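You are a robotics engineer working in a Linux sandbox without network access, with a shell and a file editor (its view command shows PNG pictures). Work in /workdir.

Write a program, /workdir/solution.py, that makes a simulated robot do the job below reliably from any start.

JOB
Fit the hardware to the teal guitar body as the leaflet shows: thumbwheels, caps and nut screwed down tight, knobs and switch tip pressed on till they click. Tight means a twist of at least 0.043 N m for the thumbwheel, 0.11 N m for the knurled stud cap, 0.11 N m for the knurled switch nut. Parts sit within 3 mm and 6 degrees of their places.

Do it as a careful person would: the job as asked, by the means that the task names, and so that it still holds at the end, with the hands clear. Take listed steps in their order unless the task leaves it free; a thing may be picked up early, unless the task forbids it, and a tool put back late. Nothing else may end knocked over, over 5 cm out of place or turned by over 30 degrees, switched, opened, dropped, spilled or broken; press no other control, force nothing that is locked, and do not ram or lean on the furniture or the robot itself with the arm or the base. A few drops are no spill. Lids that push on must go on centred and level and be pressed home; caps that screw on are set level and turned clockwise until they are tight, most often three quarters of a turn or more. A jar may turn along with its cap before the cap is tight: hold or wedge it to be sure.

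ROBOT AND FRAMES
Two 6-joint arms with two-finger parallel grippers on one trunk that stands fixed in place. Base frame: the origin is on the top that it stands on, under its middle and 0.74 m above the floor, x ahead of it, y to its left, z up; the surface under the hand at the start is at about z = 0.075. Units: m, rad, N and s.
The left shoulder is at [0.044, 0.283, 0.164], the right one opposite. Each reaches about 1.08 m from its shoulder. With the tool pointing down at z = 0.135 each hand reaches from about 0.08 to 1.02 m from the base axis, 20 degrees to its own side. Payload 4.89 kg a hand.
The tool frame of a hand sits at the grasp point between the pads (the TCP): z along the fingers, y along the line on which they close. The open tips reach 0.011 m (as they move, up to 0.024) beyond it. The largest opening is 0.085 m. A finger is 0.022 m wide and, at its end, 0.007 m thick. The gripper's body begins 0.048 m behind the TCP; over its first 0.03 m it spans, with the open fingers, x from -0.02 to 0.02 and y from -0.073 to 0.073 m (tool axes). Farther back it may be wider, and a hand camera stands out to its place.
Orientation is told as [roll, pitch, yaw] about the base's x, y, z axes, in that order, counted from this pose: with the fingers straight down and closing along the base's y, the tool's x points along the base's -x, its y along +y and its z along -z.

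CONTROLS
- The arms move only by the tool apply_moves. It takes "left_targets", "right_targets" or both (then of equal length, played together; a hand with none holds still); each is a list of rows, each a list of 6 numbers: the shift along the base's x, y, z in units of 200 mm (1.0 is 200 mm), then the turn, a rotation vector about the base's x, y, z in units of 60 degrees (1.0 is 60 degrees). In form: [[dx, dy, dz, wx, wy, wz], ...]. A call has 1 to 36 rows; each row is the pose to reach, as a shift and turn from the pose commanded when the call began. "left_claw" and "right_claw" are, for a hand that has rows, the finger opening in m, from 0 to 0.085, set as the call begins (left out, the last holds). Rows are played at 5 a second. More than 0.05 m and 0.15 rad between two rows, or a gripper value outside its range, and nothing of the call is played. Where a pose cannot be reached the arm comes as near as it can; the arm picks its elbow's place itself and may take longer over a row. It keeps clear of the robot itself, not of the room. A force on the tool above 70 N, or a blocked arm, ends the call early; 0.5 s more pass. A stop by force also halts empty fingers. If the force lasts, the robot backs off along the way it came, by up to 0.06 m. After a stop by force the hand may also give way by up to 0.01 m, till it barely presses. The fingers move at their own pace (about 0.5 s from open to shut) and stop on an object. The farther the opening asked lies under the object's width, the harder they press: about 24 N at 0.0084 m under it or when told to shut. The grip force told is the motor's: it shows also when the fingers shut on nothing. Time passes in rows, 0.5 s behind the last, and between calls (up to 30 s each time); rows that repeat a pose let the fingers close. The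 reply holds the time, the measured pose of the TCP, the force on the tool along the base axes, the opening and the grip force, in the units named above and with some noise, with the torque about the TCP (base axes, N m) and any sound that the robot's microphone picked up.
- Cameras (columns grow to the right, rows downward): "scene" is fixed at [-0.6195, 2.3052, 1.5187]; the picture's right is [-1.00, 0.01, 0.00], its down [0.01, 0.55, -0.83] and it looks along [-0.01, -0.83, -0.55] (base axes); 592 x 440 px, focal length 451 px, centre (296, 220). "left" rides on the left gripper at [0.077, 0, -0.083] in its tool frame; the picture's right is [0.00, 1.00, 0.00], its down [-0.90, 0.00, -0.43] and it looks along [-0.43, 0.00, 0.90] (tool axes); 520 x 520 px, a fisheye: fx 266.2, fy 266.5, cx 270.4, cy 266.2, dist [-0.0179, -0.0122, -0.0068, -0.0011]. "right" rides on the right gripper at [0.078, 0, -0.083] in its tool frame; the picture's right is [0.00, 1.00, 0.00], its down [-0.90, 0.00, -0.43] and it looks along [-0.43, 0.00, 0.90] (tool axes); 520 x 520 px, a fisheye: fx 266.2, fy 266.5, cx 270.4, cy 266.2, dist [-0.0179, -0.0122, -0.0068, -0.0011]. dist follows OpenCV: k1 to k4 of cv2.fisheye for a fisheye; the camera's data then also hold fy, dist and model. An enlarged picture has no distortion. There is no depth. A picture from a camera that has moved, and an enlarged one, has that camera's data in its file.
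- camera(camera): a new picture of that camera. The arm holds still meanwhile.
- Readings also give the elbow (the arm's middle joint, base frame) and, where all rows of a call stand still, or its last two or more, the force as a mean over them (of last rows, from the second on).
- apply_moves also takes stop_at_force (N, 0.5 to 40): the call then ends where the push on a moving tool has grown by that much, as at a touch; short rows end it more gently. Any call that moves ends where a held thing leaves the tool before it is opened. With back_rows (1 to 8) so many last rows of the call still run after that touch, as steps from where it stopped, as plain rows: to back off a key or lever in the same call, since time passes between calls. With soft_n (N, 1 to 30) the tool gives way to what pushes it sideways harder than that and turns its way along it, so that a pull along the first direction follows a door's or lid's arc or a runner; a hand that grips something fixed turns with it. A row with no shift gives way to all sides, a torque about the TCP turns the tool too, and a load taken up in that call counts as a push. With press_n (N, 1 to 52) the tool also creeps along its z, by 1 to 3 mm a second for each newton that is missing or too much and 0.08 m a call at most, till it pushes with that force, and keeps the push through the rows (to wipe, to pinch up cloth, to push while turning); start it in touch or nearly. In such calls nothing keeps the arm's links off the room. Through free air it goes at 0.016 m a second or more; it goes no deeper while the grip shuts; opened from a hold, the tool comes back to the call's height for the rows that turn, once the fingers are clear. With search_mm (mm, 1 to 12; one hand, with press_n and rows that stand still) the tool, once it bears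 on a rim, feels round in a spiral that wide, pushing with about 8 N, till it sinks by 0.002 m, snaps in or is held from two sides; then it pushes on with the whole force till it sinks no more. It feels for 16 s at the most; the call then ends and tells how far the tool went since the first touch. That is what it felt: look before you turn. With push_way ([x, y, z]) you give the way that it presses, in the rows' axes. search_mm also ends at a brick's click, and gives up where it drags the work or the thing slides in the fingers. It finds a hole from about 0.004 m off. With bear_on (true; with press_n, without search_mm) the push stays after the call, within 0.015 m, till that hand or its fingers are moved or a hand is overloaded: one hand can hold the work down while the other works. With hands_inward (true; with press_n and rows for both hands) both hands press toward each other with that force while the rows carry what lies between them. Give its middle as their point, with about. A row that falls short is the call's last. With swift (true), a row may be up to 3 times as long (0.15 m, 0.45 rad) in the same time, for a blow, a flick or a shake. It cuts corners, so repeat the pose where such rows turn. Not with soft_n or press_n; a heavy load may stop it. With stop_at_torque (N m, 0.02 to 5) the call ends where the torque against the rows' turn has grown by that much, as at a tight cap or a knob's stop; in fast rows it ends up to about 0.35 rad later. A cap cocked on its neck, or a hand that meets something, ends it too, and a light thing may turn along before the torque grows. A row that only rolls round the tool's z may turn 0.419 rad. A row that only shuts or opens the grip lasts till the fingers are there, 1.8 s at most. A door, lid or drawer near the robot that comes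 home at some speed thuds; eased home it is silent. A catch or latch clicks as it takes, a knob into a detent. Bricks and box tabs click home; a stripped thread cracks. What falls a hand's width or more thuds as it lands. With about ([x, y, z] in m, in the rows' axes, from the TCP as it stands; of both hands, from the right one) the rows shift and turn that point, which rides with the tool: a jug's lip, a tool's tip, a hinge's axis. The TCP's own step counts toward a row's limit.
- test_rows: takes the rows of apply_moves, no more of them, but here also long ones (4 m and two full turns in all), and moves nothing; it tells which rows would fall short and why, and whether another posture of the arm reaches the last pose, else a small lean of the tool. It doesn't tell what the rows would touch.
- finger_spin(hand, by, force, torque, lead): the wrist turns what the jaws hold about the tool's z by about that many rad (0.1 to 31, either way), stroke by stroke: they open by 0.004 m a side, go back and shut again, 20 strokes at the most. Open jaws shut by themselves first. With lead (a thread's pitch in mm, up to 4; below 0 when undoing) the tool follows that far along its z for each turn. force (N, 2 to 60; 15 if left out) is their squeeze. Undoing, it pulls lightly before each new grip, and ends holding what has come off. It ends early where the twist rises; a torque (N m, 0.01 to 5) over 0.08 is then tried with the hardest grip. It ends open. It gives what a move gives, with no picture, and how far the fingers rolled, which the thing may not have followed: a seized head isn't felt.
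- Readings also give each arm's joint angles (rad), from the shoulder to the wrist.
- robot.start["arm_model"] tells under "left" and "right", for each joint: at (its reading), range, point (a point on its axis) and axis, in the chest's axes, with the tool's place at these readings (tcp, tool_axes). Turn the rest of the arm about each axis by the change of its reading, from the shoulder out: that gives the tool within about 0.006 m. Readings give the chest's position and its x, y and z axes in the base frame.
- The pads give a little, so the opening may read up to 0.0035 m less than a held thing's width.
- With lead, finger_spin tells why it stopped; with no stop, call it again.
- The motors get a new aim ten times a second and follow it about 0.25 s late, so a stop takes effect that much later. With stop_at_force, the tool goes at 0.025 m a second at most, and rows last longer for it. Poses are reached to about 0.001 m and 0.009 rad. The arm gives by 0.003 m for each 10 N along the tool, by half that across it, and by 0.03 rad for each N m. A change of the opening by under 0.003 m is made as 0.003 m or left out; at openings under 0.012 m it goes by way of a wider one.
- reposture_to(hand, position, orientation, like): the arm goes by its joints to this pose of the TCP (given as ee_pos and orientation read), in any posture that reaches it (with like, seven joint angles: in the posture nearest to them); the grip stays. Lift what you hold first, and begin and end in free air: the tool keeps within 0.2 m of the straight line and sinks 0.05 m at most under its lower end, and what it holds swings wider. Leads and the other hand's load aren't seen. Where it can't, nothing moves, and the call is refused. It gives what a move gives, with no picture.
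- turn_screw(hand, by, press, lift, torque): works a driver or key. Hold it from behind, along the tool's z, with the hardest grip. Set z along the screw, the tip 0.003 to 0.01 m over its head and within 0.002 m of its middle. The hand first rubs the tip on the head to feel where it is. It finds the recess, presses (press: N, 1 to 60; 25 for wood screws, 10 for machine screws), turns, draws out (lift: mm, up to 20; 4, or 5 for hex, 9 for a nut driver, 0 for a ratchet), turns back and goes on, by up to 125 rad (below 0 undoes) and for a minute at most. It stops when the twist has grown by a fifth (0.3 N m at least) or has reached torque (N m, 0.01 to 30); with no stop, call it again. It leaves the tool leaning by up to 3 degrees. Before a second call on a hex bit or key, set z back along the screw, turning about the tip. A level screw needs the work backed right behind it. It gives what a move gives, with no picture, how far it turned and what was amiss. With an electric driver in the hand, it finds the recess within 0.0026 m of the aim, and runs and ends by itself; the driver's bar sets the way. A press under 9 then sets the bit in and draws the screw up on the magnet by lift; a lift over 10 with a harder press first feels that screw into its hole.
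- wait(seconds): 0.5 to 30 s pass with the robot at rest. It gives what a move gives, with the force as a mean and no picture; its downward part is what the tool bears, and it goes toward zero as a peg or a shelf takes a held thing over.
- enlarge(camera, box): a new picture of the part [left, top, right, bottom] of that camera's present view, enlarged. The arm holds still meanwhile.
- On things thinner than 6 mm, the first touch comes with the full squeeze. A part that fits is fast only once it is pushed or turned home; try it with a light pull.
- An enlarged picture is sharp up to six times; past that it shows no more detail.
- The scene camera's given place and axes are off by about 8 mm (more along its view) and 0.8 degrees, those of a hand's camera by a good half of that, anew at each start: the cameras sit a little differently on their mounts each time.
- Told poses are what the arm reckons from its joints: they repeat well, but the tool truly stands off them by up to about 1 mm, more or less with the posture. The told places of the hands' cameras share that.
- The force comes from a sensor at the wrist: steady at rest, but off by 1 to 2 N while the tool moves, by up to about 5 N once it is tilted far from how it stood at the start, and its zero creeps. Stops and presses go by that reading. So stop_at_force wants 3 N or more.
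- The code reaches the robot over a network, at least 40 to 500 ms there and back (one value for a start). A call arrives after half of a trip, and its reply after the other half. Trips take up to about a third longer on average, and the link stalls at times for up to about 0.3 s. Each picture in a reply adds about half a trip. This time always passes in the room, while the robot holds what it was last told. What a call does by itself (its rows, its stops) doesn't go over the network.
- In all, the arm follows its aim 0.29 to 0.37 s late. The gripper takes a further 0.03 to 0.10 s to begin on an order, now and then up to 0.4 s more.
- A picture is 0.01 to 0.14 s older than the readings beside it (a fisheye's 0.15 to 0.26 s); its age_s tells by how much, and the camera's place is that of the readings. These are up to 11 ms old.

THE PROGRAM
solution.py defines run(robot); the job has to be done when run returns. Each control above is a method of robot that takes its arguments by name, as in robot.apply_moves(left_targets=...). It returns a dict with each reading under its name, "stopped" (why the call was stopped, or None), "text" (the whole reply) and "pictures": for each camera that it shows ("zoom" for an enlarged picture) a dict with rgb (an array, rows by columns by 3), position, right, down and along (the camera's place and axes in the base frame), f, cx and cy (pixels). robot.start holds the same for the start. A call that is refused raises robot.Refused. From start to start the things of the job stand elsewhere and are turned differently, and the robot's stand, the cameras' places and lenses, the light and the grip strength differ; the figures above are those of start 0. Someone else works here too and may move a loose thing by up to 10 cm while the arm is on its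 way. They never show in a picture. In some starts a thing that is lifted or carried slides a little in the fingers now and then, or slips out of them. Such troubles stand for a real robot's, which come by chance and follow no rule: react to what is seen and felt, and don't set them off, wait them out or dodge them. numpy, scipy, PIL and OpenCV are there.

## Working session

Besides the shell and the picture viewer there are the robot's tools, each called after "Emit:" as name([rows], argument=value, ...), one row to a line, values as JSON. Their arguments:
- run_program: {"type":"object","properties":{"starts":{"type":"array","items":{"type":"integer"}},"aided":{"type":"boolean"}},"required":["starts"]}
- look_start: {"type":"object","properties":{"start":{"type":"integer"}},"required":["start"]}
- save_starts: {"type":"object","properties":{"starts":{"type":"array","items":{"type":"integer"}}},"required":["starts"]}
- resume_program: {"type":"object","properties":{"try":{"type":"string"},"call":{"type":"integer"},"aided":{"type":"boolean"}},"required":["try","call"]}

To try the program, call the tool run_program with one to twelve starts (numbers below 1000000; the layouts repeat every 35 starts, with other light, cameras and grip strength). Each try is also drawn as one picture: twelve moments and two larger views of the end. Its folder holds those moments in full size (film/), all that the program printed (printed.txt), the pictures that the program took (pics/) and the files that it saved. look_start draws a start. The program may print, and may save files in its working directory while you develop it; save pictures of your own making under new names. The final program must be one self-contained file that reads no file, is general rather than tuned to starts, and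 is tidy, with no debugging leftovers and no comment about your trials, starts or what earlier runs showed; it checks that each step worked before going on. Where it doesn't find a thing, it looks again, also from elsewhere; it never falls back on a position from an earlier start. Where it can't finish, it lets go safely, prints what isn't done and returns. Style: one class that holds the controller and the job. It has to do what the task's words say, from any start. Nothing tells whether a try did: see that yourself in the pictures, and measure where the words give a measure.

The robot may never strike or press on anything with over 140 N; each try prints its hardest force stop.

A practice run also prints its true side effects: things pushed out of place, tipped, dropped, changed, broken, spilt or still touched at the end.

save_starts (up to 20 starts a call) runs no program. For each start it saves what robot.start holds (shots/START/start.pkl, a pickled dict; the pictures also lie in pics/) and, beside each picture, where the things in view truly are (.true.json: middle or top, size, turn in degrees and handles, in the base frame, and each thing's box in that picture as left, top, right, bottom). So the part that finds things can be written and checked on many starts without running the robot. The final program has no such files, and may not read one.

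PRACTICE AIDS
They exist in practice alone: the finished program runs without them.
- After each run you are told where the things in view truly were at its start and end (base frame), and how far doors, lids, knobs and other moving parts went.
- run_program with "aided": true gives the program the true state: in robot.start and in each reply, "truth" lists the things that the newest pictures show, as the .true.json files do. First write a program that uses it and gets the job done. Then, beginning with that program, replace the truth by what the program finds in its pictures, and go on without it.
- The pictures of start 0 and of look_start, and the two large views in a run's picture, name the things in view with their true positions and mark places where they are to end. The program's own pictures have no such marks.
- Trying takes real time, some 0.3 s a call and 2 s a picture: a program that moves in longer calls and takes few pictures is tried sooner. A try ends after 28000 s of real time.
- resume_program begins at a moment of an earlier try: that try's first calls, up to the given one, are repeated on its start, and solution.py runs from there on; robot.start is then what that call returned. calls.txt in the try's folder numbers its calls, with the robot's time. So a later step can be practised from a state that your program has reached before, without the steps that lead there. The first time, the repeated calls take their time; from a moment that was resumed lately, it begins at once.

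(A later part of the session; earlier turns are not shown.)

View /workdir/runs/041_start29/film.png

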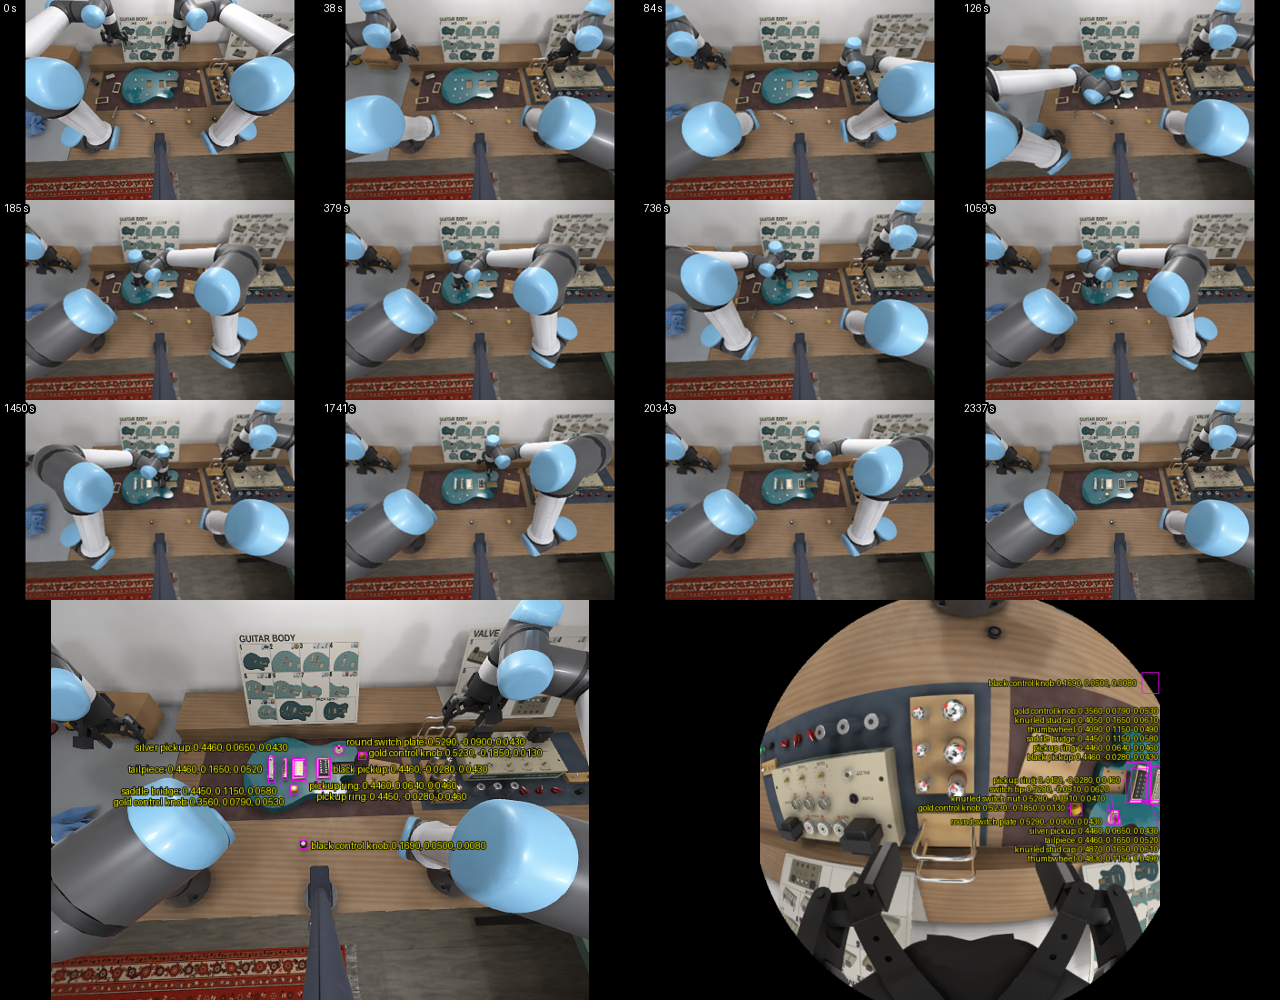

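```bash
cd /workdir && cat src/20_parts.py src/60_find.py
```

```text
# ------------------------------------------------------------------------------------- parts
# A shape is a part in one way of resting. Its frame lies on the ground under its middle, y along
# its length. A lying part has its top toward y, so that a long one then stands on its end; one
# that lies aside has its top toward x; askew, the bridge rests on its saddles and one edge.

ATTITUDES = {"upright": turn(), "lying": turn(x=-np.pi / 2), "flipped": turn(x=np.pi), "aside": turn(y=np.pi / 2),
             "askew": turn(y=2.58)}
PICKUPS = ("silver pickup", "black pickup")


def pickup_edges(eye):
    return np.vstack([arc(x, y, 25.3, 2.5, 10) for x in (-9, 9) for y in range(-25, 26, 10)])


def ring_edges(eye):
    return np.vstack([rectangle(0, 0, 8, 46, 90, 3.5, 4), rectangle(0, 0, 8, 37.6, 69.6, 3.5)]
                     + [arc(x, y, 8, 1.3, 6) for x in (-18, 18) for y in (-40, 40)])


def bridge_edges(eye):
    return np.vstack([rectangle(0, 0, 8.3, 12.5, 88, 2, 1)] + [arc(0, y, 8.3, 2.7, 18) for y in (-37, 37)])


def tailpiece_edges(eye):
    return np.vstack([line((x, y * 34, 10.2), (x, y * 50, 10.2), 10) for x in (-8.8, 8.8) for y in (-1, 1)]
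                     + [line((-8, y, 10.2), (8, y, 10.2), 10) for y in (-51, 51)]
                     + [arc(0, y, 10.2, 3.8, 20) for y in (-41, 41)])


def knob_edges(eye):
    return np.vstack([arc(0, 0, 15.3, 12.2, 50), arc(0, 0, 16.2, 7, 28)])


def tip_edges(eye):
    outline = lathed((0, 5), (12.9, 5), (15, 3))(eye)
    return np.vstack([outline, arc(0, 0, 0, 2.1, 20)]) if eye[2] < -0.5 * np.hypot(*eye[:2]) else outline


def cylinder(radius, height):
    rim = arc(0, 0, 0, radius, 12)[:, :3]
    return np.vstack([rim, rim + UP * height * MM])


def shape(name, edges, width, length, height, grip, least, whole=None, rest="upright", attitude=frame()):
    """grip: how high above the ground the finger tips end; least: the score that a match from afar needs.

    whole: a long part's model from all sides; attitude: the pose of the upright part in the shape's frame.
    """
    is_round = width == length and rest != "lying"
    hull = cylinder(width / 2, height) if is_round else box((-1, 1), (-1, 1), (0, 2)) * (width, length, height) * MM / 2
    plan = edges(UP)
    if rest != "upright" and whole:
        plan = plan[plan[:, 2] > plan[:, 2].max() - 0.5 * MM]
    elif rest == "lying":
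        plan = rectangle(0, 0, height / 2, width + 0.5, length, 1.5)
    return Record(name=name, rest=rest, edges=edges, whole=whole, plan=plan, attitude=attitude, width=width * MM,
                  length=length * MM, height=height * MM, grip=grip * MM, least=least, round=is_round, hull=hull,
                  hollow=edges is ring_edges)


def toppled(upright, rest, least):
    """The shape of a part that has fallen over."""
    axes = ATTITUDES[rest]
    corners = box((-0.5, 0.5), (-0.5, 0.5), (0, 1)) * (upright.width, upright.length, upright.height)
    if rest == "askew":
        corners = np.vstack([upright.whole(eye)[:, :3] for eye in (UP, -UP)])
    low, high = (corners @ axes.T).min(axis=0), (corners @ axes.T).max(axis=0)
    width, length, height = np.round((high - low) / MM, 3)
    attitude = frame(-np.r_[(low + high)[:2] / 2, low[2]], axes)
    edges = placed(upright.whole or upright.edges, attitude)
    return shape(upright.name, edges, width, length, height, max(0.7, height / 2 - 8), least,
                 upright.whole and edges, rest, attitude)


def saddle(y):
    """The edges of one of the bridge's roof-shaped saddles."""
    gable = [(-2.8, 8.3), (0, 12.5), (2.8, 8.3)]
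    return np.vstack([line((x, y - 3.5, z), (x, y + 3.5, z), 2) for x, z in gable]
                     + [line((x, y + end, z), (0, y + end, 12.5), 1) for x, z in gable[::2] for end in (-3.75, 3.75)])


def holes(radius, places, *levels):
    return np.vstack([arc(x, y, z, radius, int(8 + 4 * radius)) for x, y in places for z in levels])


UPRIGHT = {each.name: each for each in [
    shape("thumbwheel", circles(5.2, 8.7, 2.6), 18, 18, 5, -1, 0.7),
    shape("tailpiece", tailpiece_edges, 17.6, 102, 15, 3, 0.45,
          solid(17.6, 102, 0, 10.2, holes(3.8, [(0, -41), (0, 41)], 0, 10.2), rectangle(0, 0, 14, 16.5, 60, 2.5))),
    shape("saddle bridge", bridge_edges, 12.5, 88, 13, 1.5, 0.5,
          solid(12.5, 88, 0, 8.3, holes(2.7, [(0, -37), (0, 37)], 0, 8.3), *map(saddle, np.arange(-25.6, 26, 10.24)))),
    shape("stud cap", circles(12, 7), 16, 16, 12, 3, 0.55),
    *(shape(name, pickup_edges, 36, 68, 25, 14, 0.45, solid(34.4, 66.4, 0.8, 24.2, pickup_edges(UP)))
      for name in PICKUPS),
    shape("pickup ring", ring_edges, 46, 90, 8, 0.5, 0.55,
          solid(46, 90, 0, 8, *(rectangle(0, 0, z, 37.6, 69.6, 3.5) for z in (0, 8)),
                holes(1.3, [(x, y) for x in (-18, 18) for y in (-40, 40)], 8))),
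    shape("switch plate", circles(2, 17, 6.6), 34, 34, 2, -3, 0.6),
    shape("switch nut", circles(6, 9.2, 6.3), 19, 19, 6, -1, 0.7),
    shape("switch tip", tip_edges, 10, 10, 15, 4, 0.55),
    shape("gold knob", knob_edges, 25, 25, 16, 4, 0.58),
    shape("black knob", knob_edges, 25, 25, 16, 4, 0.58)]}
FALLS = {"switch tip": {"lying": 0.55, "flipped": 0.55}, "pickup ring": {"lying": 0.75, "flipped": 0.6},
         "tailpiece": {"lying": 0.75, "flipped": 0.6, "aside": 0.6},
         "saddle bridge": {"lying": 0.75, "flipped": 0.6, "aside": 0.6, "askew": 1},
         **dict.fromkeys(PICKUPS, {"lying": 0.7, "flipped": 0.5, "aside": 0.5})}
SHAPES = {name: [each] + [toppled(each, *fall) for fall in FALLS.get(name, {}).items()]
          for name, each in UPRIGHT.items()}

ON_PEGS = ("thumbwheel", "switch plate", "switch nut")
UNFASTENED = ("saddle bridge", *PICKUPS, "pickup ring")
BOARD_TOP, PEG_SEAT, PEG_TOP = 0.005, 0.0174, 0.021
BOARD = box((-0.06, 0.06), (-0.06, 0.06), (BOARD_TOP,))
PEGS = box((-0.03, 0.03), (-0.03, 0.03), (0,))
SHELF_TOP, BENCH_DEPTH = 0.075, 0.655
KIT_TIERS = ((0.014, 0.025), (0.024, 0.15))


def level_slack(shape, across):
    """The slack of a fit that leaves a shape level and at its height."""
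    return [across, across, 0.1, 1e-3, 1e-3, 1e-4 if shape.round else 0.05]


def resting(shape, pose):
    """The way of resting that a part comes nearest to when its shape has this pose: that shape, and its heading."""
    ways = [(each, pose @ shape.attitude @ flat(0, 0, 0, yaw) @ inverse(each.attitude))
            for each in SHAPES[shape.name] for yaw in (0, np.pi)]
    nearest, pose = max(ways, key=lambda way: way[1][2, 2])
    return nearest, heading(pose)


def lies_flat(thing):
    """Whether a thing stands out so little from the ground that upright fingers would ride over it."""
    return thing.shape.height < 3 * MM and thing.pose[2, 3] != PEG_SEAT


def grasp(thing, yaw, tilt, span, shift, tumbling):
    """The stance for taking a thing across span, shift metres from its middle.

    The pads' lowest corner ends at the shape's grip height. For a tumble the thing has to stand out
    as far as the other corner, which will be the lowest when the hand has turned.
    """
    shape, ground, lean = thing.shape, thing.pose[2, 3], np.copysign(1, tilt + 1e-6)
    grip = shape.grip if ground == PEG_SEAT else max(shape.grip, 0.5 * MM)
    rise, slope = min((shape.height + max(grip, 0)) / 2 - grip, 6 * MM), np.tan(abs(tilt)) + 1e-6
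    ahead = (min(rise / slope, PAD_WIDTH / np.cos(tilt) - rise * slope) - rise * slope) / 2
    if tumbling:
        ahead = max(ahead, PAD_WIDTH * np.cos(tilt) - shape.length / 2 - 0.5 * MM)
    corner = thing.pose[:3, 3] + UP * grip + forward(yaw) * (shift - lean * ahead)
    return np.r_[corner - tool_axes(yaw, tilt) @ (-lean * PAD_WIDTH / 2, 0, tip_reach(span)), yaw, tilt]


# -------------------------------------------------------------------------------------- body
# The body's frame lies on its top face, in the middle of the bridge cavity, x toward the neck.

BODY_TOP = 0.042
BODY_OUTLINE = np.array([
    (-199, -15), (-185, 60), (-150, 110), (-110, 141), (-60, 154), (-10, 140), (30, 118), (72, 106), (120, 116),
    (165, 128), (205, 118), (229, 82), (222, 52), (212, 27), (128, 27), (128, -28), (205, -29), (165, -35),
    (152, -52), (165, -72), (175, -95), (160, -115), (130, -121), (90, -111), (50, -104), (10, -118), (-30, -143),
    (-80, -154), (-130, -140), (-170, -100), (-192, -55)])
POSTS = [(-50, -37), (-50, 37)]
STUDS = [(-100, -41), (-100, 41)]
CAVITIES = [(0, 0), (94, 0)]
SHAFTS = [(-14, -90), (-62, -118), (-110, -96), (-156, -68)]
SWITCH = (156.2, 82.1)


def post_edges(eye):
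    return np.vstack([arc(0, 0, 4.2, 5.5, 24), flanks(1.9, 8, 18, eye, 8), arc(0, 0, 20.2, 1.15, 8)])


def wheel_on_post_edges(eye):
    return np.vstack([arc(0, 0, 9.4, 8.7, 32), flanks(1.9, 12, 19, eye, 6), arc(0, 0, 20.2, 1.15, 8)])


def stud_end_edges(eye):
    return np.vstack([flanks(3, 14, 19, eye, 6), arc(0, 0, 19.4, 3, 16), arc(0, 0, 20.4, 2, 14)])


def stud_edges(eye):
    return np.vstack([arc(0, 0, 2.3, 7.5, 28), stud_end_edges(eye)])


def tailpiece_end_edges(eye):
    return np.vstack([arc(0, 0, 12.5, 3.8, 20)] + [line((x, -7, 12.5), (x, 7, 12.5), 10) for x in (-8.8, 8.8)])


def shaft_edges(eye):
    corners = [(6.05 * np.cos(a), 6.05 * np.sin(a)) for a in np.arange(6) * np.pi / 3]
    return np.vstack([polygon(corners, 3.1, 1.5, 0.5), flanks(3, 7, 13, eye, 4), arc(0, 0, 14.2, 2.3, 14)])


def lever_edges(eye):
    return np.vstack([near_rim(8.5, 5, eye, 24, 2.3), flanks(1.95, 14, 20, eye, 6), arc(0, 0, 21.8, 1.26, 10)])


def switch_edges(eye):
    return np.vstack([near_rim(0, 6, eye, 14), flanks(6, 1, 7, eye, 4), lever_edges(eye)])


def cavity_edges(eye):
    return rectangle(0, 0, 0, 37.55, 69.55, 3)


def copies(model, places):
    return placed(model, *(at(*place) for place in places))


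FIXTURES = [(post_edges, POSTS), (stud_edges, STUDS), (shaft_edges, SHAFTS), (cavity_edges, CAVITIES),
            (switch_edges, [SWITCH])]


def step(name, place, marks, top, rest, final=None, floor=0, straddle=0, pitch=0, twist=0):
    """One part to fit.

    marks: the models by which its site is found, coarse to fine. Heights over the body's face, in mm:
    top, of what the part goes over; rest, of its foot when set on; final, of its foot when screwed or
    pressed home; floor, of what the finger tips must stay above. straddle: the opening with which
    the tips can touch its top. twist: the least that makes its thread tight, in N m.
    """
    return Record(name=name, shape=UPRIGHT[name], site=at(*place), marks=marks, top=top * MM,
                  rest=rest * MM, final=(rest if final is None else final) * MM, floor=floor * MM,
                  straddle=straddle * MM, pitch=pitch * MM, twist=twist, snaps=final is not None and not pitch,
                  on=False, doubted=False, done=False)


def leaflet():
    """The steps of the job, in their order."""
    return [
        *(step("thumbwheel", post, [post_edges], 20.2, 9, 4.2, straddle=13, pitch=0.8, twist=0.043) for post in POSTS),
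        step("tailpiece", (-100, 0), [copies(stud_edges, [(0, -41), (0, 41)])], 20.4, 2.3),
        step("saddle bridge", (-50, 0), [copies(wheel_on_post_edges, [(0, -37), (0, 37)])], 20.2, 9.2),
        *(step("stud cap", stud, [joined(tailpiece_end_edges, stud_end_edges), stud_end_edges], 20.4, 17.5, 12.4,
               floor=17.3, pitch=1.25, twist=0.11) for stud in STUDS),
        step("silver pickup", CAVITIES[0], [cavity_edges], 0, -12),
        step("black pickup", CAVITIES[1], [cavity_edges], 0, -12),
        *(step("pickup ring", cavity, [placed(pickup_edges, at(0, 0, -12))], 13.3, 0, straddle=42)
          for cavity in CAVITIES),
        step("switch plate", SWITCH, [switch_edges], 21.8, 0, straddle=22),
        step("switch nut", SWITCH, [lever_edges], 21.8, 8.5, 2, floor=2, straddle=15, pitch=1, twist=0.11),
        step("switch tip", SWITCH, [joined(circles(8, 9.2), lever_edges), lever_edges], 21.8, 18.3, 12.2, floor=8),
        *(step("gold knob", shaft, [shaft_edges], 14.2, 4.8, 3) for shaft in SHAFTS[:2]),
        *(step("black knob", shaft, [shaft_edges], 14.2, 4.8, 3) for shaft in SHAFTS[2:])]

    # ------------------------------------------------------------------------ finding things

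    def get_ready(self):
        """Draws both hands back from the shelf, and calibrates their cameras."""
        for hand in reversed(HANDS):
            back = self.stance(hand)
            back[0] = min(back[0], 0.42)
            self.follow(hand, [back, self.parking(hand)], FULL_OPEN)
        for hand in HANDS:
            told, tried = self.mount[hand], []
            for y in self.strips(hand) * 2:
                self.go_to(hand, [0.46 - 0.04 * len(tried), y, 0.29, 0, 0])
                self.mount[hand] = told
                tried.append((self.calibrate(hand), self.mount[hand]))
                if tried[-1][0] > 0.88:
                    break
            self.mount[hand] = max(tried, key=lambda entry: entry[0])[1]

    def strips(self, hand, shift=0.0):
        """The y of the strips that a hand looks over: those round the body, or until that is found, round the robot."""
        middle, reach = (0.14, 0.6 + 2 * abs(shift)) if self.body is None else (self.body[1, 3], 0.6)
        return [y + shift for y in STRIPS[hand] if abs(y + shift - middle) < reach]

    def scan(self, hand, y):
        """Two views that show a strip of the bench from the shelf to the robot."""
        extra, views = 0 if self.shelf is None else max(self.shelf - 0.63, 0), []
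        stops = [(0.46 + extra, 0.0, 0.34 + extra, 0.68 + extra), (0.43, 0.445, 0.07, 0.42)]
        for x, tilt, near, far in sorted(stops, key=lambda stop: abs(stop[1] - self.stance(hand)[4])):
            if self.go_to(hand, [x, y, 0.29, 0, tilt]):
                views.append(self.look(hand, [(near, y, 0), (far, y, 0)], 5 * MM))
        return views

    def peer(self, hand, shift=0.0):
        """A view of the bench between the mast and an arm's base."""
        side, out = SIDE[hand], abs(shift)
        if not self.go_to(hand, [0.12 + out / 2, side * (0.12 + out / 3), 0.2, side * (3 * out - 1), 0.6 + out]):
            return []
        return [self.look(hand, box((-0.04, 0.1), (side * 0.05, side * 0.33), (0,)), 5 * MM)]

    def survey(self, shift=0.0):
        """Looks over the bench; from the second time on, over its nearest part as well."""
        first, strips, views = self.body is None, {hand: self.strips(hand, shift) for hand in HANDS}, []
        for hand in HANDS:
            views += [view for y in strips[hand] for view in self.scan(hand, y)]
            views += [] if first else self.peer(hand, shift)
        if not views or not self.find_body(views) and first:
            return
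        if first:
            self.shelf = shelf_front(views, self.outline().real.max() - 0.01, self.body[1, 3])
            views += [view for hand in HANDS for y in self.strips(hand, shift) if y not in strips[hand]
                      for view in self.scan(hand, y)]
            self.kit = kit_corner(views, self.shelf, self.outline().imag.min() - 0.02)
        self.take_stock(views, thorough=not first)

    def find_body(self, views):
        outline = np.vstack([polygon(BODY_OUTLINE, -2, 5), copies(cavity_edges, CAVITIES)(UP)])
        poses = [pose for _, pose in matches(views, outline, BODY_TOP, np.radians(np.arange(0, 360, 3)), 3 * MM, 2)]
        pose, quality = best_fit(views, self.body_edges(), poses + [self.body] * (self.body is not None),
                                 (4, 4, 0.3, 0.002, 0.002, 0.03), (5, 4, 2.5, 1.8, 1.2))
        if quality > 0.55:
            self.body = flat(*pose[:2, 3], BODY_TOP, heading(pose))
        return quality > 0.55

    def body_edges(self):
        """The model of the body as it looks now: its bare fixtures, and the parts that are on it."""
        fitted = [step for step in self.steps if step.on]
        bare = [placed(model, at(*place)) for model, places in FIXTURES for place in places
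                if all(abs(spot(step.site) - complex(*place) * MM) > 0.01 for step in fitted)]
        return joined(*bare, *(placed(step.shape.edges, step.site @ frame(UP * step.final)) for step in fitted))

    def shapes(self, name):
        """The ways in which a part may rest: upright, unless it may have fallen."""
        return SHAPES[name] if name in self.fallen else [UPRIGHT[name]]

    def ground_under(self, where):
        if outside(self.outline(5 * MM), where) == 0:
            return BODY_TOP
        on_board = self.board is not None and outside(prism(carry(self.board, BOARD))[0], where) == 0
        return BOARD_TOP if on_board else 0.0

    def may_lie_there(self, thing):
        """Whether a match stands on the ground of its place, within the bench, and is no peg or part of the body."""
        shape, where, level = thing.shape, spot(thing.pose), thing.pose[2, 3]
        pegs = np.array([9j]) if self.board is None else carry(self.board, PEGS)[:, :2] @ [1, 1j]
        if level == PEG_SEAT:
            return abs(pegs - where).min() < 6 * MM
        in_kit = self.kit is not None and where.real > self.kit[0] + 0.02 and where.imag < self.kit[1] - 0.02
        on_site = any(outside(plot(self.site(step), step.shape), where) < 3 * MM for step in self.steps
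                      if step.on and step.name == shape.name or shape.length < 0.04 and (step.on or step.shape.round))
        on_site |= shape.name in PICKUPS and shape.rest != "upright" and any(
            abs(where - spot(self.body @ at(*cavity))) < 0.02 for cavity in CAVITIES)
        on_bench = 0 < self.shelf - where.real < BENCH_DEPTH and abs(where.imag - self.body[1, 3]) < 0.62 and all(
            abs(where - base) > 0.07 for base in self.base.values())
        off_pegs = outside(plot(thing.pose, shape), pegs).min() > 4 * MM
        return level == self.ground_under(where) and on_bench and off_pegs and not in_kit and not on_site

    def take_stock(self, views, thorough):
        """Notes the peg board and the loose parts that these views show.

        A thorough search also covers parts that have fallen over, or lie on the board or the body.
        """
        square = rectangle(0, 0, 5, 120, 120, 4)
        (score, board), = matches(views, square, 0, np.radians(np.arange(0, 90, 3)), 1.5 * MM, 1)
        self.board = board if score > 0.72 else self.board
        wanted = Counter(step.name for step in self.steps if not step.on)
        wanted.subtract([self.load.shape.name] if self.load else [])
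        things = [thing for thing in self.loose if not any(
            in_picture(view, project(view, carry(thing.pose, thing.shape.hull))).all() for view in views)]
        for shape in (shape for name in +wanted for shape in self.shapes(name)):
            usual_rest = "lying" if shape.name == "switch tip" else "upright"
            usual = [PEG_SEAT if shape.name in ON_PEGS else 0.0] * (shape.rest == usual_rest)
            for level in {*usual, 0.0, BOARD_TOP, BODY_TOP} if thorough else usual:
                for thing in (thing for view in views for thing in candidates(view, shape, level)):
                    thing.score -= 0.05 * (level not in usual) + 0.12 * sum(
                        name == shape.name and abs(where - spot(thing.pose)) < 0.01 + 0.15 * shape.length
                        for name, where in self.mistaken)
                    thing.leaning = shape.name in self.fallen and shape.whole is not None
                    things += [thing] * bool(thing.score > shape.least and self.may_lie_there(thing))
        self.loose = distinct(things, wanted)

    def look_around(self, hand, *places):
        """Looks over the strips of the bench in which something has moved or fallen, from one place to another."""
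        strips = np.linspace(places[0].imag, places[-1].imag, int(abs((places[-1] - places[0]).imag) / 0.25 + 1.8))
        views = [view for y in strips for view in self.scan(hand, y)]
        nearest = min(places, key=np.real)
        if nearest.real < 0.2:
            views += self.peer("left" if nearest.imag > 0 else "right")
        if not views:
            return
        if abs(strips - self.body[1, 3]).min() < 0.1:
            self.find_body(views)
        self.take_stock(views, thorough=True)

    def find(self, name):
        """A loose part of this name, looked for again from other places if none is known."""
        for shift in (0.0, 0.12, -0.1, None):
            things = [thing for thing in self.loose if thing.shape.name == name]
            if things:
                return max(things, key=lambda thing: (thing.pose[2, 3] >= BODY_TOP, thing.score))
            if shift is not None:
                if shift:
                    self.mistaken.clear()
                    self.fallen.add(name)
                self.survey(shift + self.chance.uniform(-0.02, 0.02))
        raise LookupError(f"no {name} is to be seen")

    def sight(self, hand, thing):
        """Measures a loose thing from close by, and how it rests. Tells whether it is still there.

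        After several setbacks a poorer match will do, and is left to the fingers to check.
        """
        shapes = self.shapes(thing.shape.name)
        view = self.look(hand, carry(thing.pose, thing.shape.hull), 0.02 if thing.leaning else 0.012)
        if thing.shape.whole and len(shapes) > 1:
            ground = self.ground_under(spot(thing.pose)) if thing.leaning else thing.pose[2, 3]
            shape, pose, quality, leaning = how_it_rests(view, shapes, thing, ground)
        else:
            pose, quality, shape = max(((*close_fit(view, shape, thing.pose), shape) for shape in shapes),
                                       key=lambda fit: fit[1])
            pose, leaning = flat(*pose[:2, 3], thing.pose[2, 3], heading(pose)), False
        found = quality > (0.66 if self.setbacks < 4 else 0.52)
        if found:
            thing.shape, thing.pose, thing.leaning = shape, pose, leaning
        return found

    def locate(self, hand, step):
        """Measures a step's site from close by, past the load, and sets the body's pose by it."""
        expected = self.site(step)
        points = carry(expected, step.marks[0](UP + forward(0))[:, :3])
        view = self.look(hand, points, 0.012)
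        if not step.shape.hollow:
            cover(view, carry(view.tool @ self.load.held, self.load.shape.hull))
        slack = np.minimum(level_slack(step.shape, 1.5), (2, 2, 2, 0.01, 0.01, 0.01))
        poses = [*around(expected, 2.5), slid_onto_edges(view, step.marks[0], expected, 8 * MM)]
        pose, quality = best_fit([view], step.marks[0], poses, slack, (1.5, 1.0, 0.7, 0.7))
        pose, _ = best_fit([view], step.marks[-1], around(pose, 0.8), slack, (0.7, 0.5, 0.45, 0.45))
        if quality < 0.5 or abs(spot(pose) - spot(expected)) > 9 * MM:
            self.look_around(hand, spot(self.body))
            raise Trouble(f"the site of the {step.name} is not where it was")
        self.body = flat(*pose[:2, 3], BODY_TOP, heading(pose)) @ inverse(step.site)

    def recentre(self, hand, step, foot):
        """Follows the body to where the turning of a part has dragged it."""
        expected = self.site(step, foot)
        pose, quality = close_fit(self.look(hand, carry(expected, step.shape.hull), 0.01), step.shape, expected)
        if quality > 0.6:
            self.body = flat(*(pose - expected)[:2, 3], 0) @ self.body

    def measure_load(self, lean, sink=0.1):
        """The load's pose in the hand, and how well it fits.

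        lean: how far it may have turned about the closing line; sink: how far it may have sunk, in mm.
        """
        load = self.load
        expected = self.tool(load.hand) @ load.held
        view = self.look(load.hand, carry(expected, load.shape.hull), 5 * MM + sink * MM)
        slack = level_slack(load.shape, 1.5)
        slack[2], slack[3 + np.abs(load.held[1, :2]).argmax()] = sink, lean
        poses = [frame(-UP * depth * MM) @ expected for depth in np.arange(0, 3 * sink, 1.5)]
        poses.append(slid_onto_edges(view, load.shape.edges, expected, 4 * MM))
        pose, quality = best_fit([view], load.shape.edges, poses, slack)
        return inverse(view.tool) @ pose, quality

    def holds_true(self, within):
        """Whether the load is within so much of where it was in the fingers. A wide one may have sunk straight down."""
        load = self.load
        wide = load.shape.width > 0.03
        held, quality = self.measure_load(1e-3 if load.shape.round else 0.05, 3 if wide else 0.1)
        sunk = frame((0, 0, (inverse(load.held) @ held)[2, 3]))
        moved = np.linalg.norm(carry(held, load.shape.hull) - carry(load.held @ sunk, load.shape.hull), axis=1)
        if quality < 0.55 * load.quality or moved.max() > within:
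            return False
        load.held = load.held @ sunk
        return True
```

```bash
cd /workdir && cat dev/mz.py; sed -n 830,880p runs/041_start29/calls.txt | tr '\n' ';' | cut -c1-2000; echo; ls runs/041_start29/pics | grep png | tail -60 | tr '\n' ' '
```

```text
import cv2,glob,json,numpy as np,re,sys
run,a,b=sys.argv[1],int(sys.argv[2]),int(sys.argv[3]); S=int(sys.argv[4]) if len(sys.argv)>4 else 210
n=lambda f:int(re.findall(r'(\d+)_zoom',f)[0])
fs=[f for f in sorted(glob.glob(f'/workdir/runs/{run}/pics/*_zoom.png'),key=n) if a<=n(f)<=b]
ims=[]; W=1470//S
for f in fs:
    im=cv2.resize(cv2.imread(f),(S,S)); j=json.load(open(f[:-4]+'.json'))
    cv2.putText(im,str(n(f))+' %.2f %.2f %.2f'%tuple(j['position']),(2,14),0,.45,(0,255,255),1); ims.append(im)
while len(ims)%W: ims.append(np.zeros_like(ims[0]))
cv2.imwrite('/workdir/pics/m.png',np.vstack([np.hstack(ims[i:i+W]) for i in range(0,len(ims),W)]))
830 2173.2 s enlarge;831 2173.3 s test_rows;832 2176.2 s apply_moves;833 2177.5 s apply_moves;834 2177.6 s enlarge;835 2177.7 s test_rows;836 2181.4 s apply_moves;837 2182.7 s apply_moves;838 2182.7 s test_rows;839 2184.4 s apply_moves;840 2185.8 s apply_moves;841 2185.8 s enlarge;842 2185.9 s test_rows;843 2188.0 s apply_moves;844 2189.3 s apply_moves;845 2189.4 s enlarge;846 2189.5 s test_rows;847 2192.2 s apply_moves;848 2193.5 s apply_moves;849 2193.5 s enlarge;850 2193.7 s test_rows;851 2195.8 s apply_moves;852 2197.1 s apply_moves;853 2197.1 s enlarge;854 2197.2 s test_rows;855 2200.3 s apply_moves;856 2201.6 s apply_moves;857 2201.7 s enlarge;858 2209.0 s test_rows;859 2212.5 s apply_moves;860 2213.8 s apply_moves;861 2213.9 s test_rows;862 2215.6 s apply_moves;863 2216.9 s apply_moves;864 2216.9 s enlarge;865 2217.0 s test_rows;866 2219.1 s apply_moves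;867 2220.5 s apply_moves;868 2220.6 s enlarge;869 2220.7 s test_rows;870 2223.4 s apply_moves;871 2224.7 s apply_moves;872 2224.7 s enlarge;873 2224.8 s test_rows;874 2226.9 s apply_moves;875 2228.2 s apply_moves;876 2228.3 s enlarge;877 2228.4 s test_rows;878 2231.3 s apply_moves;879 2232.6 s apply_moves;880 2232.7 s enlarge;

649_zoom.png 662_zoom.png 667_zoom.png 673_zoom.png 674_zoom.png 677_zoom.png 692_zoom.png 701_zoom.png 711_zoom.png 720_zoom.png 729_zoom.png 737_zoom.png 742_zoom.png 755_zoom.png 760_zoom.png 775_zoom.png 780_zoom.png 786_zoom.png 787_zoom.png 803_zoom.png 808_zoom.png 818_zoom.png 822_zoom.png 826_zoom.png 830_zoom.png 835_zoom.png 840_zoom.png 846_zoom.png 847_zoom.png 866_zoom.png 870_zoom.png 874_zoom.png 878_zoom.png 882_zoom.png 886_zoom.png 890_zoom.png 897_zoom.png 901_zoom.png 905_zoom.png 909_zoom.png 913_zoom.png 920_zoom.png 924_zoom.png 928_zoom.png 932_zoom.png 936_zoom.png 943_zoom.png 947_zoom.png 951_zoom.png 955_zoom.png 960_zoom.png 964_zoom.png 968_zoom.png 975_zoom.png 979_zoom.png 983_zoom.png 987_zoom.png 991_zoom.png 995_zoom.png 999_zoom.png 
```

```bash
cd /workdir && cat src/70_job.py
```

```text
    # ------------------------------------------------------------------- taking and setting down

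    def grasps(self, hand, thing, cramped):
        """The ways to take a thing; for one in a cramped place, many more of them, also higher up.

        One that has fallen over is taken steeply, to be tumbled, where there is room for that;
        one that lies flat is taken with the corners of the pads.
        """
        shape, across = thing.shape, heading(thing.pose) + np.pi / 2
        lengthwise = shape.length < 0.075 and (cramped or shape.rest == "upright")
        period = np.pi / (36 if cramped and shape.length < 0.03 else 10 if shape.round else 1 + lengthwise)
        shifts = (0, -18, 18, -34, 34) if shape.length > 0.08 else (0, -3.5, 3.5) if cramped else (0,)
        lifts = (0, 5, 10, 14) if thing.leaning else (0, 0.3 * (shape.height - shape.grip) / MM)
        plain = [(tilt, shift * MM, lift * MM, False) for tilt in TILTS if abs(tilt) > 0.7 or not lies_flat(thing)
                 for shift in shifts for lift in (lifts if cramped else (0,))]
        options = []
        for yaw in self.yaws(hand, spot(thing.pose), across, period):
            skew = 0 if shape.round else wrap(yaw - across)
            span = shape.width * abs(np.cos(skew)) + shape.length * abs(np.sin(skew))
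            cost = 0.2 * abs(np.sin(skew)) + 0.6 * abs(np.sin(2 * skew)) ** 0.5
            rights_it = abs(skew) < 0.01 if shape.rest == "lying" else shape.rest != "upright" and cost < 0.01
            steep = [(TUMBLE_TILT, 0, 0, True)] if rights_it and not thing.leaning else []
            for tilt, shift, lift, tumbling in plain + steep:
                low = grasp(thing, yaw, tilt, span, shift, tumbling) + RAISE * lift
                price = cost + 15 * abs(shift) + 100 * lift + (-1 if tumbling else max(0.8 * tilt, -1.3 * tilt))
                stances = [backed_off(low, 0.06), low + RAISE * 0.016, low]
                options += [Record(stances=stances, gap=span + spare, cost=price + 25 * (0.012 - spare),
                                   span=span, shift=shift, lift=lift, tumbling=tumbling)
                            for spare in ((RELEASE,) if cramped else (RELEASE, 0.012))]
        return options

    def take(self, thing):
        """Takes a loose thing after a close look, if possible with a hand that is able to fit it."""
        where = spot(thing.pose)
        first, second = sorted(HANDS, key=lambda hand: abs(where - self.base[hand]) + (hand not in self.able)
                               + min(self.effort(hand, where), 2) * (abs(where - self.base[hand]) > 0.3))
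        for hand, cramped in ((first, False), (first, True), (second, False), (second, True)):
            for _ in range(4):
                option = self.go(hand, self.grasps(hand, thing, cramped), but=thing)
                if not option:
                    break
                shape, before, leant = thing.shape, thing.pose, thing.leaning
                if not self.sight(hand, thing):
                    self.miss(hand, thing, doubtful=True)
                    raise Trouble(f"the {shape.name} is not where it was seen")
                turned = wrap(heading(thing.pose) - heading(before), 2 * np.pi if shape.rest == "lying" else np.pi)
                turned *= not shape.round
                yaw, tilt = option.stances[-1][3:]
                low = grasp(thing, yaw + turned, tilt, option.span, option.shift, option.tumbling) + RAISE * option.lift
                unmoved = abs(turned) < 0.15 and np.linalg.norm((thing.pose - before)[:3, 3]) < 3 * MM
                as_planned = unmoved and thing.shape is shape and thing.leaning == leant
                if as_planned and self.legs_in_reach(hand, [low + RAISE * 0.016, low]) == 2:
                    return self.close_on(hand, thing, low, option)
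        dragged = thing.pose[2, 3] < PEG_SEAT and (self.drag_clear(first, thing) or self.drag_clear(second, thing))
        self.miss(self.working or first, thing, doubtful=not dragged)
        raise Trouble(f"there is no room for the fingers round the {thing.shape.name}")

    def drags(self, hand, thing):
        """The ways to put the tip of one opened finger on a thing's top and draw it toward open, handier ground."""
        shape, ground, where = thing.shape, thing.pose[2, 3], spot(thing.pose)
        walls = [wall for wall in self.obstacles(thing) if wall[1] > ground + MM]
        ways = np.exp(1j * np.pi * np.arange(32) / 16)
        paths = where + ways[:, None] * np.linspace(0.2, 1, 5) * DRAG
        room = clearance(walls, np.array([[(each.real, each.imag, 0, 0)] for each in paths.flat]), 0.1)
        efforts = np.array([self.effort(hand, end) for end in paths[:, -1]])
        way = ways[(np.sqrt(room).reshape(paths.shape).sum(axis=1) - 0.3 * efforts).argmax()]
        way = np.array([way.real, way.imag, 0, 0, 0])
        for yaw in self.yaws(hand, where, None, np.pi / 24):
            for tilt, side, off in box((0, 0.15, -0.15, 0.3, -0.3, 0.45, -0.45), (-1, 1), (0, 0.2 * shape.width)):
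                tip = (-np.sign(tilt) * 6 * MM, side * (FULL_OPEN / 2 + 4 * MM + off), tip_reach(FULL_OPEN))
                low = np.r_[thing.pose[:3, 3] + UP * shape.height - tool_axes(yaw, tilt) @ tip, yaw, tilt] + way * off
                stances = [low + RAISE * 0.05, low, low + way * DRAG]
                yield Record(stances=stances, gap=FULL_OPEN, cost=abs(tilt) + 30 * off)

    def drag_clear(self, hand, thing):
        """Drags a thing out of a corner. Tells whether it got to that."""
        before, option = thing.pose, self.go(hand, list(self.drags(hand, thing)), but=thing)
        if not option or not self.sight(hand, thing) or abs(spot(thing.pose) - spot(before)) > 4 * MM:
            return False
        _, low, end = np.array(option.stances) + np.r_[(thing.pose - before)[:2, 3], 0, 0, 0]
        self.follow(hand, [low + RAISE * 0.012])
        self.feel(hand, low - RAISE * 4 * MM, 3.5)
        start = self.stance(hand)
        self.play(hand, between(start, start + end - low, 2 * MM), press_n=4, push_way=[0, 0, -1])
        self.rise(hand, 0.04)
        return True

    def miss(self, hand, thing, doubtful):
        """Looks anew for a thing that could not be taken.

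        A doubtful match counts for less from now on, and after every second one the whole bench is searched.
        """
        self.loose.remove(thing)
        if doubtful:
            self.mistaken.append((thing.shape.name, spot(thing.pose)))
        if doubtful and len(self.mistaken) % 2 == 0:
            self.survey(self.chance.uniform(-0.06, 0.06))
        else:
            self.look_around(hand, spot(thing.pose))

    def close_on(self, hand, thing, low, option):
        """Grips and lifts a thing. For one that lies flat, the tips bear on the ground and close gently."""
        shape, (yaw, tilt), flat_lying = thing.shape, low[3:], lies_flat(thing)
        self.follow(hand, [low + RAISE * 0.016], shape.width + 4 * MM if flat_lying else None)
        self.feel(hand, low - RAISE * 3 * MM * flat_lying, 25 if flat_lying else 5, 2 * MM)
        reached = self.height(hand) < low[2] + 2 * MM
        if reached and flat_lying:
            self.play(hand, [self.stance(hand)] * 2, shape.width - 2 * MM)
        if reached:
            self.grip(hand, 0)
        else:
            self.blocked.append(low)
        narrowest, widest = min(option.span, shape.width) - 3.5 * MM, option.span + (5 if thing.leaning else 1.5) * MM
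        if not reached or not narrowest < self.gap(hand) < widest:
            self.grip(hand, option.gap)
            self.follow(hand, [low + RAISE * 0.016, backed_off(low, 0.06)], step=0.012)
            self.miss(hand, thing, doubtful=reached)
            raise Trouble(f"the fingers did not get round the {shape.name}")
        self.loose.remove(thing)
        pose = flat(*thing.pose[:3, 3], yaw - np.pi / 2) if shape.round else thing.pose
        odd = shape.rest != "upright" or abs(tilt) > 0.35 or thing.leaning or option.shift or option.lift
        self.load = Record(hand=hand, shape=shape, held=inverse(self.tool(hand)) @ pose, gap=self.gap(hand),
                           span=max(option.span, self.gap(hand) - MM), tilt=self.state[hand + "_orientation"][1],
                           tumbling=option.tumbling, origin=thing.pose, yaw=yaw, handy=flat_lying or not odd)
        self.load.held, self.load.quality = self.measure_load(1e-3)
        self.feel(hand, low + RAISE * 0.016, 28 if flat_lying else 14, 4 * MM)
        if self.state["stopped"]:
            self.let_go()
            raise Trouble(f"the {shape.name} does not come free")
        self.follow(hand, [backed_off(low, 0.06)])

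    def lose_load(self, since):
        """Notes that the load has left the fingers somewhere on their way from a spot, and looks for it."""
        load, self.load = self.load, None
        self.fallen.add(load.shape.name)
        self.grip(load.hand, load.span + RELEASE)
        self.rise(load.hand, 0.02)
        self.look_around(load.hand, spot(self.tool(load.hand)), since)
        raise Trouble(f"the {load.shape.name} slipped out of the fingers")

    def setting(self, where, level, floor, yaw, tilt):
        """The stance with the load's middle over a spot and its foot on a level, the finger tips above floor."""
        hull = carry(frame(axes=tool_axes(yaw, tilt)) @ self.load.held, self.load.shape.hull)
        tips = tip_reach(self.load.span) * np.cos(tilt) + PAD_WIDTH / 2 * abs(np.sin(tilt))
        x, y, _ = hull.mean(axis=0)
        z = max(level - hull[:, 2].min(), floor + tips + 0.5 * MM)
        return np.array([where.real - x, where.imag - y, z, yaw, tilt])

    def let_go(self):
        load, self.load = self.load, None
        self.grip(load.hand, load.span + RELEASE)
        stance = self.stance(load.hand)
        self.follow(load.hand, [stance + RAISE * 0.016, backed_off(stance, 0.045)], step=0.012)

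    def free_spots(self):
        """Spots on the bench with room for the load, each with a cost: low if it is near, roomy, handy and new."""
        x, y = np.mgrid[0.08:self.shelf:0.025, -0.42:0.43:0.025].reshape(2, -1)
        spots = x + 1j * (y + self.body[1, 3])
        radius = np.linalg.norm(self.load.shape.hull[:, :2], axis=1).max()
        room = clearance(self.obstacles(), np.array([[(s.real, s.imag, 0, radius)] for s in spots]), 0.06)
        near = np.min([abs(spots - base) for base in (0, *self.base.values())], axis=0)
        effort = np.min([[self.effort(hand, where) for where in spots] for hand in self.able], axis=0)
        cost = abs(spots - spot(self.tool(self.load.hand))) - 5 * room + 6 * np.maximum(0.28 - near, 0) + effort
        cost += abs(spots - spot(self.load.origin)) < 0.05
        return [(spots[k], cost[k]) for k in cost.argsort() if room[k] > 0.008][:150]

    def settings(self, where, level, cost):
        """The ways to set the load on a spot, tumbled by a quarter turn if it was taken for that."""
        load = self.load
        for yaw in self.yaws(load.hand, where, load.yaw, np.pi / 6):
            low = self.setting(where, level, level, yaw, load.tilt - np.pi / 2 * load.tumbling)
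            shape, facing = resting(load.shape, pose_of(low) @ load.held)
            thing = Record(shape=shape, pose=flat(where.real, where.imag, level, facing), score=1, leaning=False)
            stances = [backed_off(low, 0.05), low + RAISE * 0.016, low]
            if shape.rest != "upright":
                foot_first, = self.yaws(load.hand, where, heading(thing.pose) + np.pi / 2, 2 * np.pi)
                steep = grasp(thing, foot_first, TUMBLE_TILT, shape.width, 0, True)
                stances += [low + RAISE * 0.1, backed_off(steep, 0.06), steep]
            yield Record(stances=stances, gap=load.span + RELEASE, cost=cost, thing=thing)

    def put_down(self):
        """Sets the load on a free spot of the bench, or else back where it was taken."""
        hand, origin = self.load.hand, self.load.origin
        options = [option for where, cost in self.free_spots() for option in self.settings(where, 0, cost)]
        option = self.go(hand, options) or self.go(hand, list(self.settings(spot(origin), origin[2, 3], 0)))
        if not option:
            raise Trouble(f"there is no room to put the {self.load.shape.name} down")
        self.follow(hand, option.stances[1:2])
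        self.feel(hand, option.stances[2] - RAISE * 2 * MM, 3.5)
        self.loose.append(option.thing)
        self.let_go()

    def fetch(self, step):
        """Ends with an upright part for a step in a hand that is able to fit it."""
        thing = self.find(step.name)
        for attempt in range(6):
            self.take(thing)
            if self.load.handy and self.load.hand in self.able or attempt > 2 and self.load.shape.rest == "upright":
                return
            self.put_down()
            thing = self.loose[-1]
        raise Trouble(f"the {step.name} does not stay upright")

    # ------------------------------------------------------------------------------- fitting

    def onto_site(self, step, yaw):
        """The stance that has the load resting on a step's site, turned as near to yaw as its shape allows."""
        if not step.shape.round:
            facing = heading(frame(axes=tool_axes(yaw, self.load.tilt)) @ self.load.held)
            yaw += wrap(heading(self.body) - facing, np.pi)
        return self.setting(spot(self.site(step)), BODY_TOP + step.rest, BODY_TOP + step.floor, yaw, self.load.tilt)

    def seat(self, step):
        """Sets the load on a step's site and lets go of it."""
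        load, options = self.load, []
        hand, where = load.hand, spot(self.site(step))
        ahead = step.shape.width if load.span > step.shape.width else step.shape.length
        for yaw in self.yaws(hand, where, *() if step.shape.round else (self.onto_site(step, 0)[3], np.pi)):
            low = self.onto_site(step, yaw)
            aside = low + RAISE * (0.045 - step.rest)
            aside[:3] -= forward(yaw) * (0.02 + ahead * (0.8 + 0.35 * load.tilt)) * (not step.shape.hollow)
            options.append(Record(stances=[aside, np.r_[low[:2], aside[2:]], low], gap=load.span + RELEASE, cost=0))
        option = self.go(hand, options)
        if not option or not self.holds_true(1.3 * MM):
            self.able = self.able if option else [OTHER[hand]]
            self.put_down()
            raise Trouble(f"the {step.name} has to be taken anew")
        self.locate(hand, step)
        low = self.onto_site(step, option.stances[-1][3])
        over = low + RAISE * (step.top - step.rest + 4 * MM)
        self.follow(hand, [np.r_[low[:2], option.stances[0][2], low[3:]], over])
        self.clicked = False
        self.feel(hand, low - RAISE * 2 * MM, 4)
        highest, leeway = low[2] + 1.5 * MM, (4 if step.snaps else 2) * MM
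        if step.snaps or self.height(hand) > highest:
            self.play(hand, [self.stance(hand)] * 3, press_n=28 if step.snaps else 7, search_mm=3, push_way=[0, 0, -1])
        if not self.clicked and (self.height(hand) > highest or not self.holds_true(leeway)):
            self.follow(hand, [np.r_[self.stance(hand)[:2], over[2:]]], step=4 * MM)
            raise Trouble(f"the {step.name} does not go onto its site")
        step.on = True
        self.let_go()

    def over_site(self, hand, step, tips, gap):
        """The upright stance over a step's site with the finger tips at a height over the body's face."""
        return np.r_[self.site(step)[:2, 3], BODY_TOP + tips + tip_reach(gap), self.stance(hand)[3], 0]

    def stand_over(self, step):
        """Holds a hand upright and open over a step's part. Returns that hand."""
        shape, where = step.shape, spot(self.site(step))
        for hand in sorted(HANDS, key=lambda hand: (hand not in self.able, hand != self.working)):
            options = []
            for yaw in self.yaws(hand, where, *() if shape.round else (heading(self.body) + np.pi / 2, np.pi)):
                stances = [np.r_[self.over_site(hand, step, tips, shape.width)[:3], yaw, 0]
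                           for tips in (0.045, step.rest + shape.height)]
                cost = 0.1 * abs(yaw - self.stance(hand)[3])
                options.append(Record(stances=stances, gap=shape.width + RELEASE, cost=cost))
            if self.go(hand, options, but=step):
                return hand
        raise Trouble(f"there is no way to the {step.name}")

    def gauge(self, hand, step, force=4):
        """Pushes on the top of a step's part with the finger tips. Returns the height of its foot, as felt."""
        top = self.over_site(hand, step, step.shape.height, step.straddle)
        over = top + RAISE * (step.top + 4 * MM)
        self.follow(hand, [over], step.straddle)
        self.feel(hand, top + RAISE * (step.final - 3 * MM - 0.4 * MM * force), force, 0.8 * MM)
        foot = self.height(hand) - top[2]
        self.follow(hand, [over], step=0.012)
        return foot

    def inspect(self, hand, step):
        """Feels that a step's part is on its site, no higher than where it rests. Returns the height of its foot.

        If it is not, the body is measured anew; the second time in a row, the part has to be fetched again.
        """
        foot = self.gauge(hand, step)
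        if step.final - 2.5 * MM < foot < step.rest + 2 * MM:
            step.doubted = False
            return foot
        step.on, step.doubted = not step.doubted, not step.doubted
        self.look_around(hand, spot(self.site(step)))
        if not step.on and foot > step.rest:
            self.loose = [thing for thing in self.loose if abs(spot(thing.pose) - spot(self.site(step))) > 0.01]
            self.loose.append(Record(shape=step.shape, pose=self.site(step, foot), score=1, leaning=False))
        raise Trouble(f"the {step.name} does not sit on its site")

    def twist(self, hand, step, foot, turns, torque, squeeze):
        """Turns a part by so many turns, and then feels how high it is. Returns what spin tells, and that height."""
        width, wide = step.shape.width, step.shape.width + RELEASE + MM
        low = self.over_site(hand, step, step.floor + MM + max(turns, 0) * step.pitch, width)
        self.follow(hand, [np.r_[low[:2], self.stance(hand)[2], low[3:]]], wide)
        self.feel(hand, low, 5, 2 * MM)
        reached = self.height(hand) < low[2] + 2 * MM
        tight, rolled = self.spin(hand, turns, step.pitch, torque, squeeze) if reached else (False, 0.0)
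        self.grip(hand, wide)
        self.rise(hand, self.over_site(hand, step, step.top + step.shape.height + 4 * MM, width)[2] - self.height(hand))
        self.recentre(hand, step, max(foot - rolled / (2 * np.pi) * step.pitch, step.final))
        return tight, rolled, self.inspect(hand, step)

    def screw_down(self, hand, step, foot):
        """Screws a part down until it is tight at the foot of its thread and turns no further when tried again.

        Where the fingers slip before the ample twist that is asked at first, less is asked, but
        always more than the job needs. A part that jams on its way is undone a turn and started anew.
        """
        hardest, last_turns, firmness = 60 if step.twist > 0.08 else 15, 0, 0
        for _ in range(16):
            turns = np.clip((foot - step.final) / step.pitch - 0.3, 0.7, 2.9)
            last_turns += turns == 0.7
            torque = step.twist + np.interp(last_turns, (4, 7), (1, 0.4)) * (0.2 * step.twist + 0.01)
            tight, rolled, foot = self.twist(hand, step, foot, turns, torque, hardest if firmness else 15)
            firmness = firmness + 1 + (rolled < 0.3) if tight else 0
            if firmness >= 3 and foot < step.final + 1.5 * MM:
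                return
            if firmness >= 3:
                firmness, foot = 0, self.twist(hand, step, foot, -1, 2 * torque, hardest)[2]
        raise Trouble(f"the {step.name} does not screw down")

    def press_home(self, hand, step, foot):
        """Presses on a part with the shut finger tips unless it has clicked, and checks that it is home."""
        for force in (26, 38):
            if not self.clicked:
                self.gauge(hand, step, force)
                foot = self.inspect(hand, step)
        if foot > (step.final + 2 * MM if self.clicked else (step.rest + step.final) / 2):
            self.clicked = False
            raise Trouble(f"the {step.name} does not click home")

    def make_fast(self, step):
        """Checks that a part sits on its site, and screws or presses it home if it needs that."""
        hand = self.stand_over(step)
        foot = self.inspect(hand, step)
        if step.pitch:
            self.screw_down(hand, step, foot)
        elif step.snaps:
            self.press_home(hand, step, foot)

    # ----------------------------------------------------------------------------------- job

    def carry_out(self, step):
        """Fits one part, going on from wherever a setback has left it; or checks that it is still fitted."""
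        efforts = {hand: self.effort(hand, spot(self.site(step))) for hand in HANDS}
        self.able = [hand for hand in HANDS if efforts[hand] < min(efforts.values()) + 0.3]
        step.done, self.mistaken = False, []
        for self.setbacks in range(TRIES):
            try:
                if not step.on:
                    if self.load and (self.load.shape is not step.shape or self.setbacks % 3 == 2):
                        self.put_down()
                    if not self.load:
                        self.fetch(step)
                    self.seat(step)
                self.make_fast(step)
                step.done = True
                return
            except (Trouble, self.robot.Refused) as trouble:
                print(f"Trying again: {trouble}.")
        raise Trouble(f"the {step.name} could not be fitted")

    def withdraw(self):
        """Puts down what is held and takes the hands clear."""
        self.setbacks = 0
        for action in (lambda: self.load and self.put_down(), lambda: self.working and self.park(self.working)):
            try:
                action()
            except (Trouble, self.robot.Refused) as trouble:
                print(f"While withdrawing: {trouble}.")

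    def run(self):
        try:
            self.get_ready()
            for shift in (0.0, 0.03, 0.12, -0.1):
                if len(self.loose) < len(self.steps):
                    self.survey(shift)
            if self.body is None:
                raise LookupError("the guitar body is not to be seen")
            for step in self.steps + [step for step in self.steps if step.name in UNFASTENED]:
                self.carry_out(step)
        except Exception as trouble:
            print(f"Stopping: {trouble}.")
        self.withdraw()
        left = [step.name for step in self.steps if not step.done]
        print("Not done: " + ", ".join(left) + "." if left else "All parts are fitted.")


def run(robot):
    GuitarFitter(robot).run()
```

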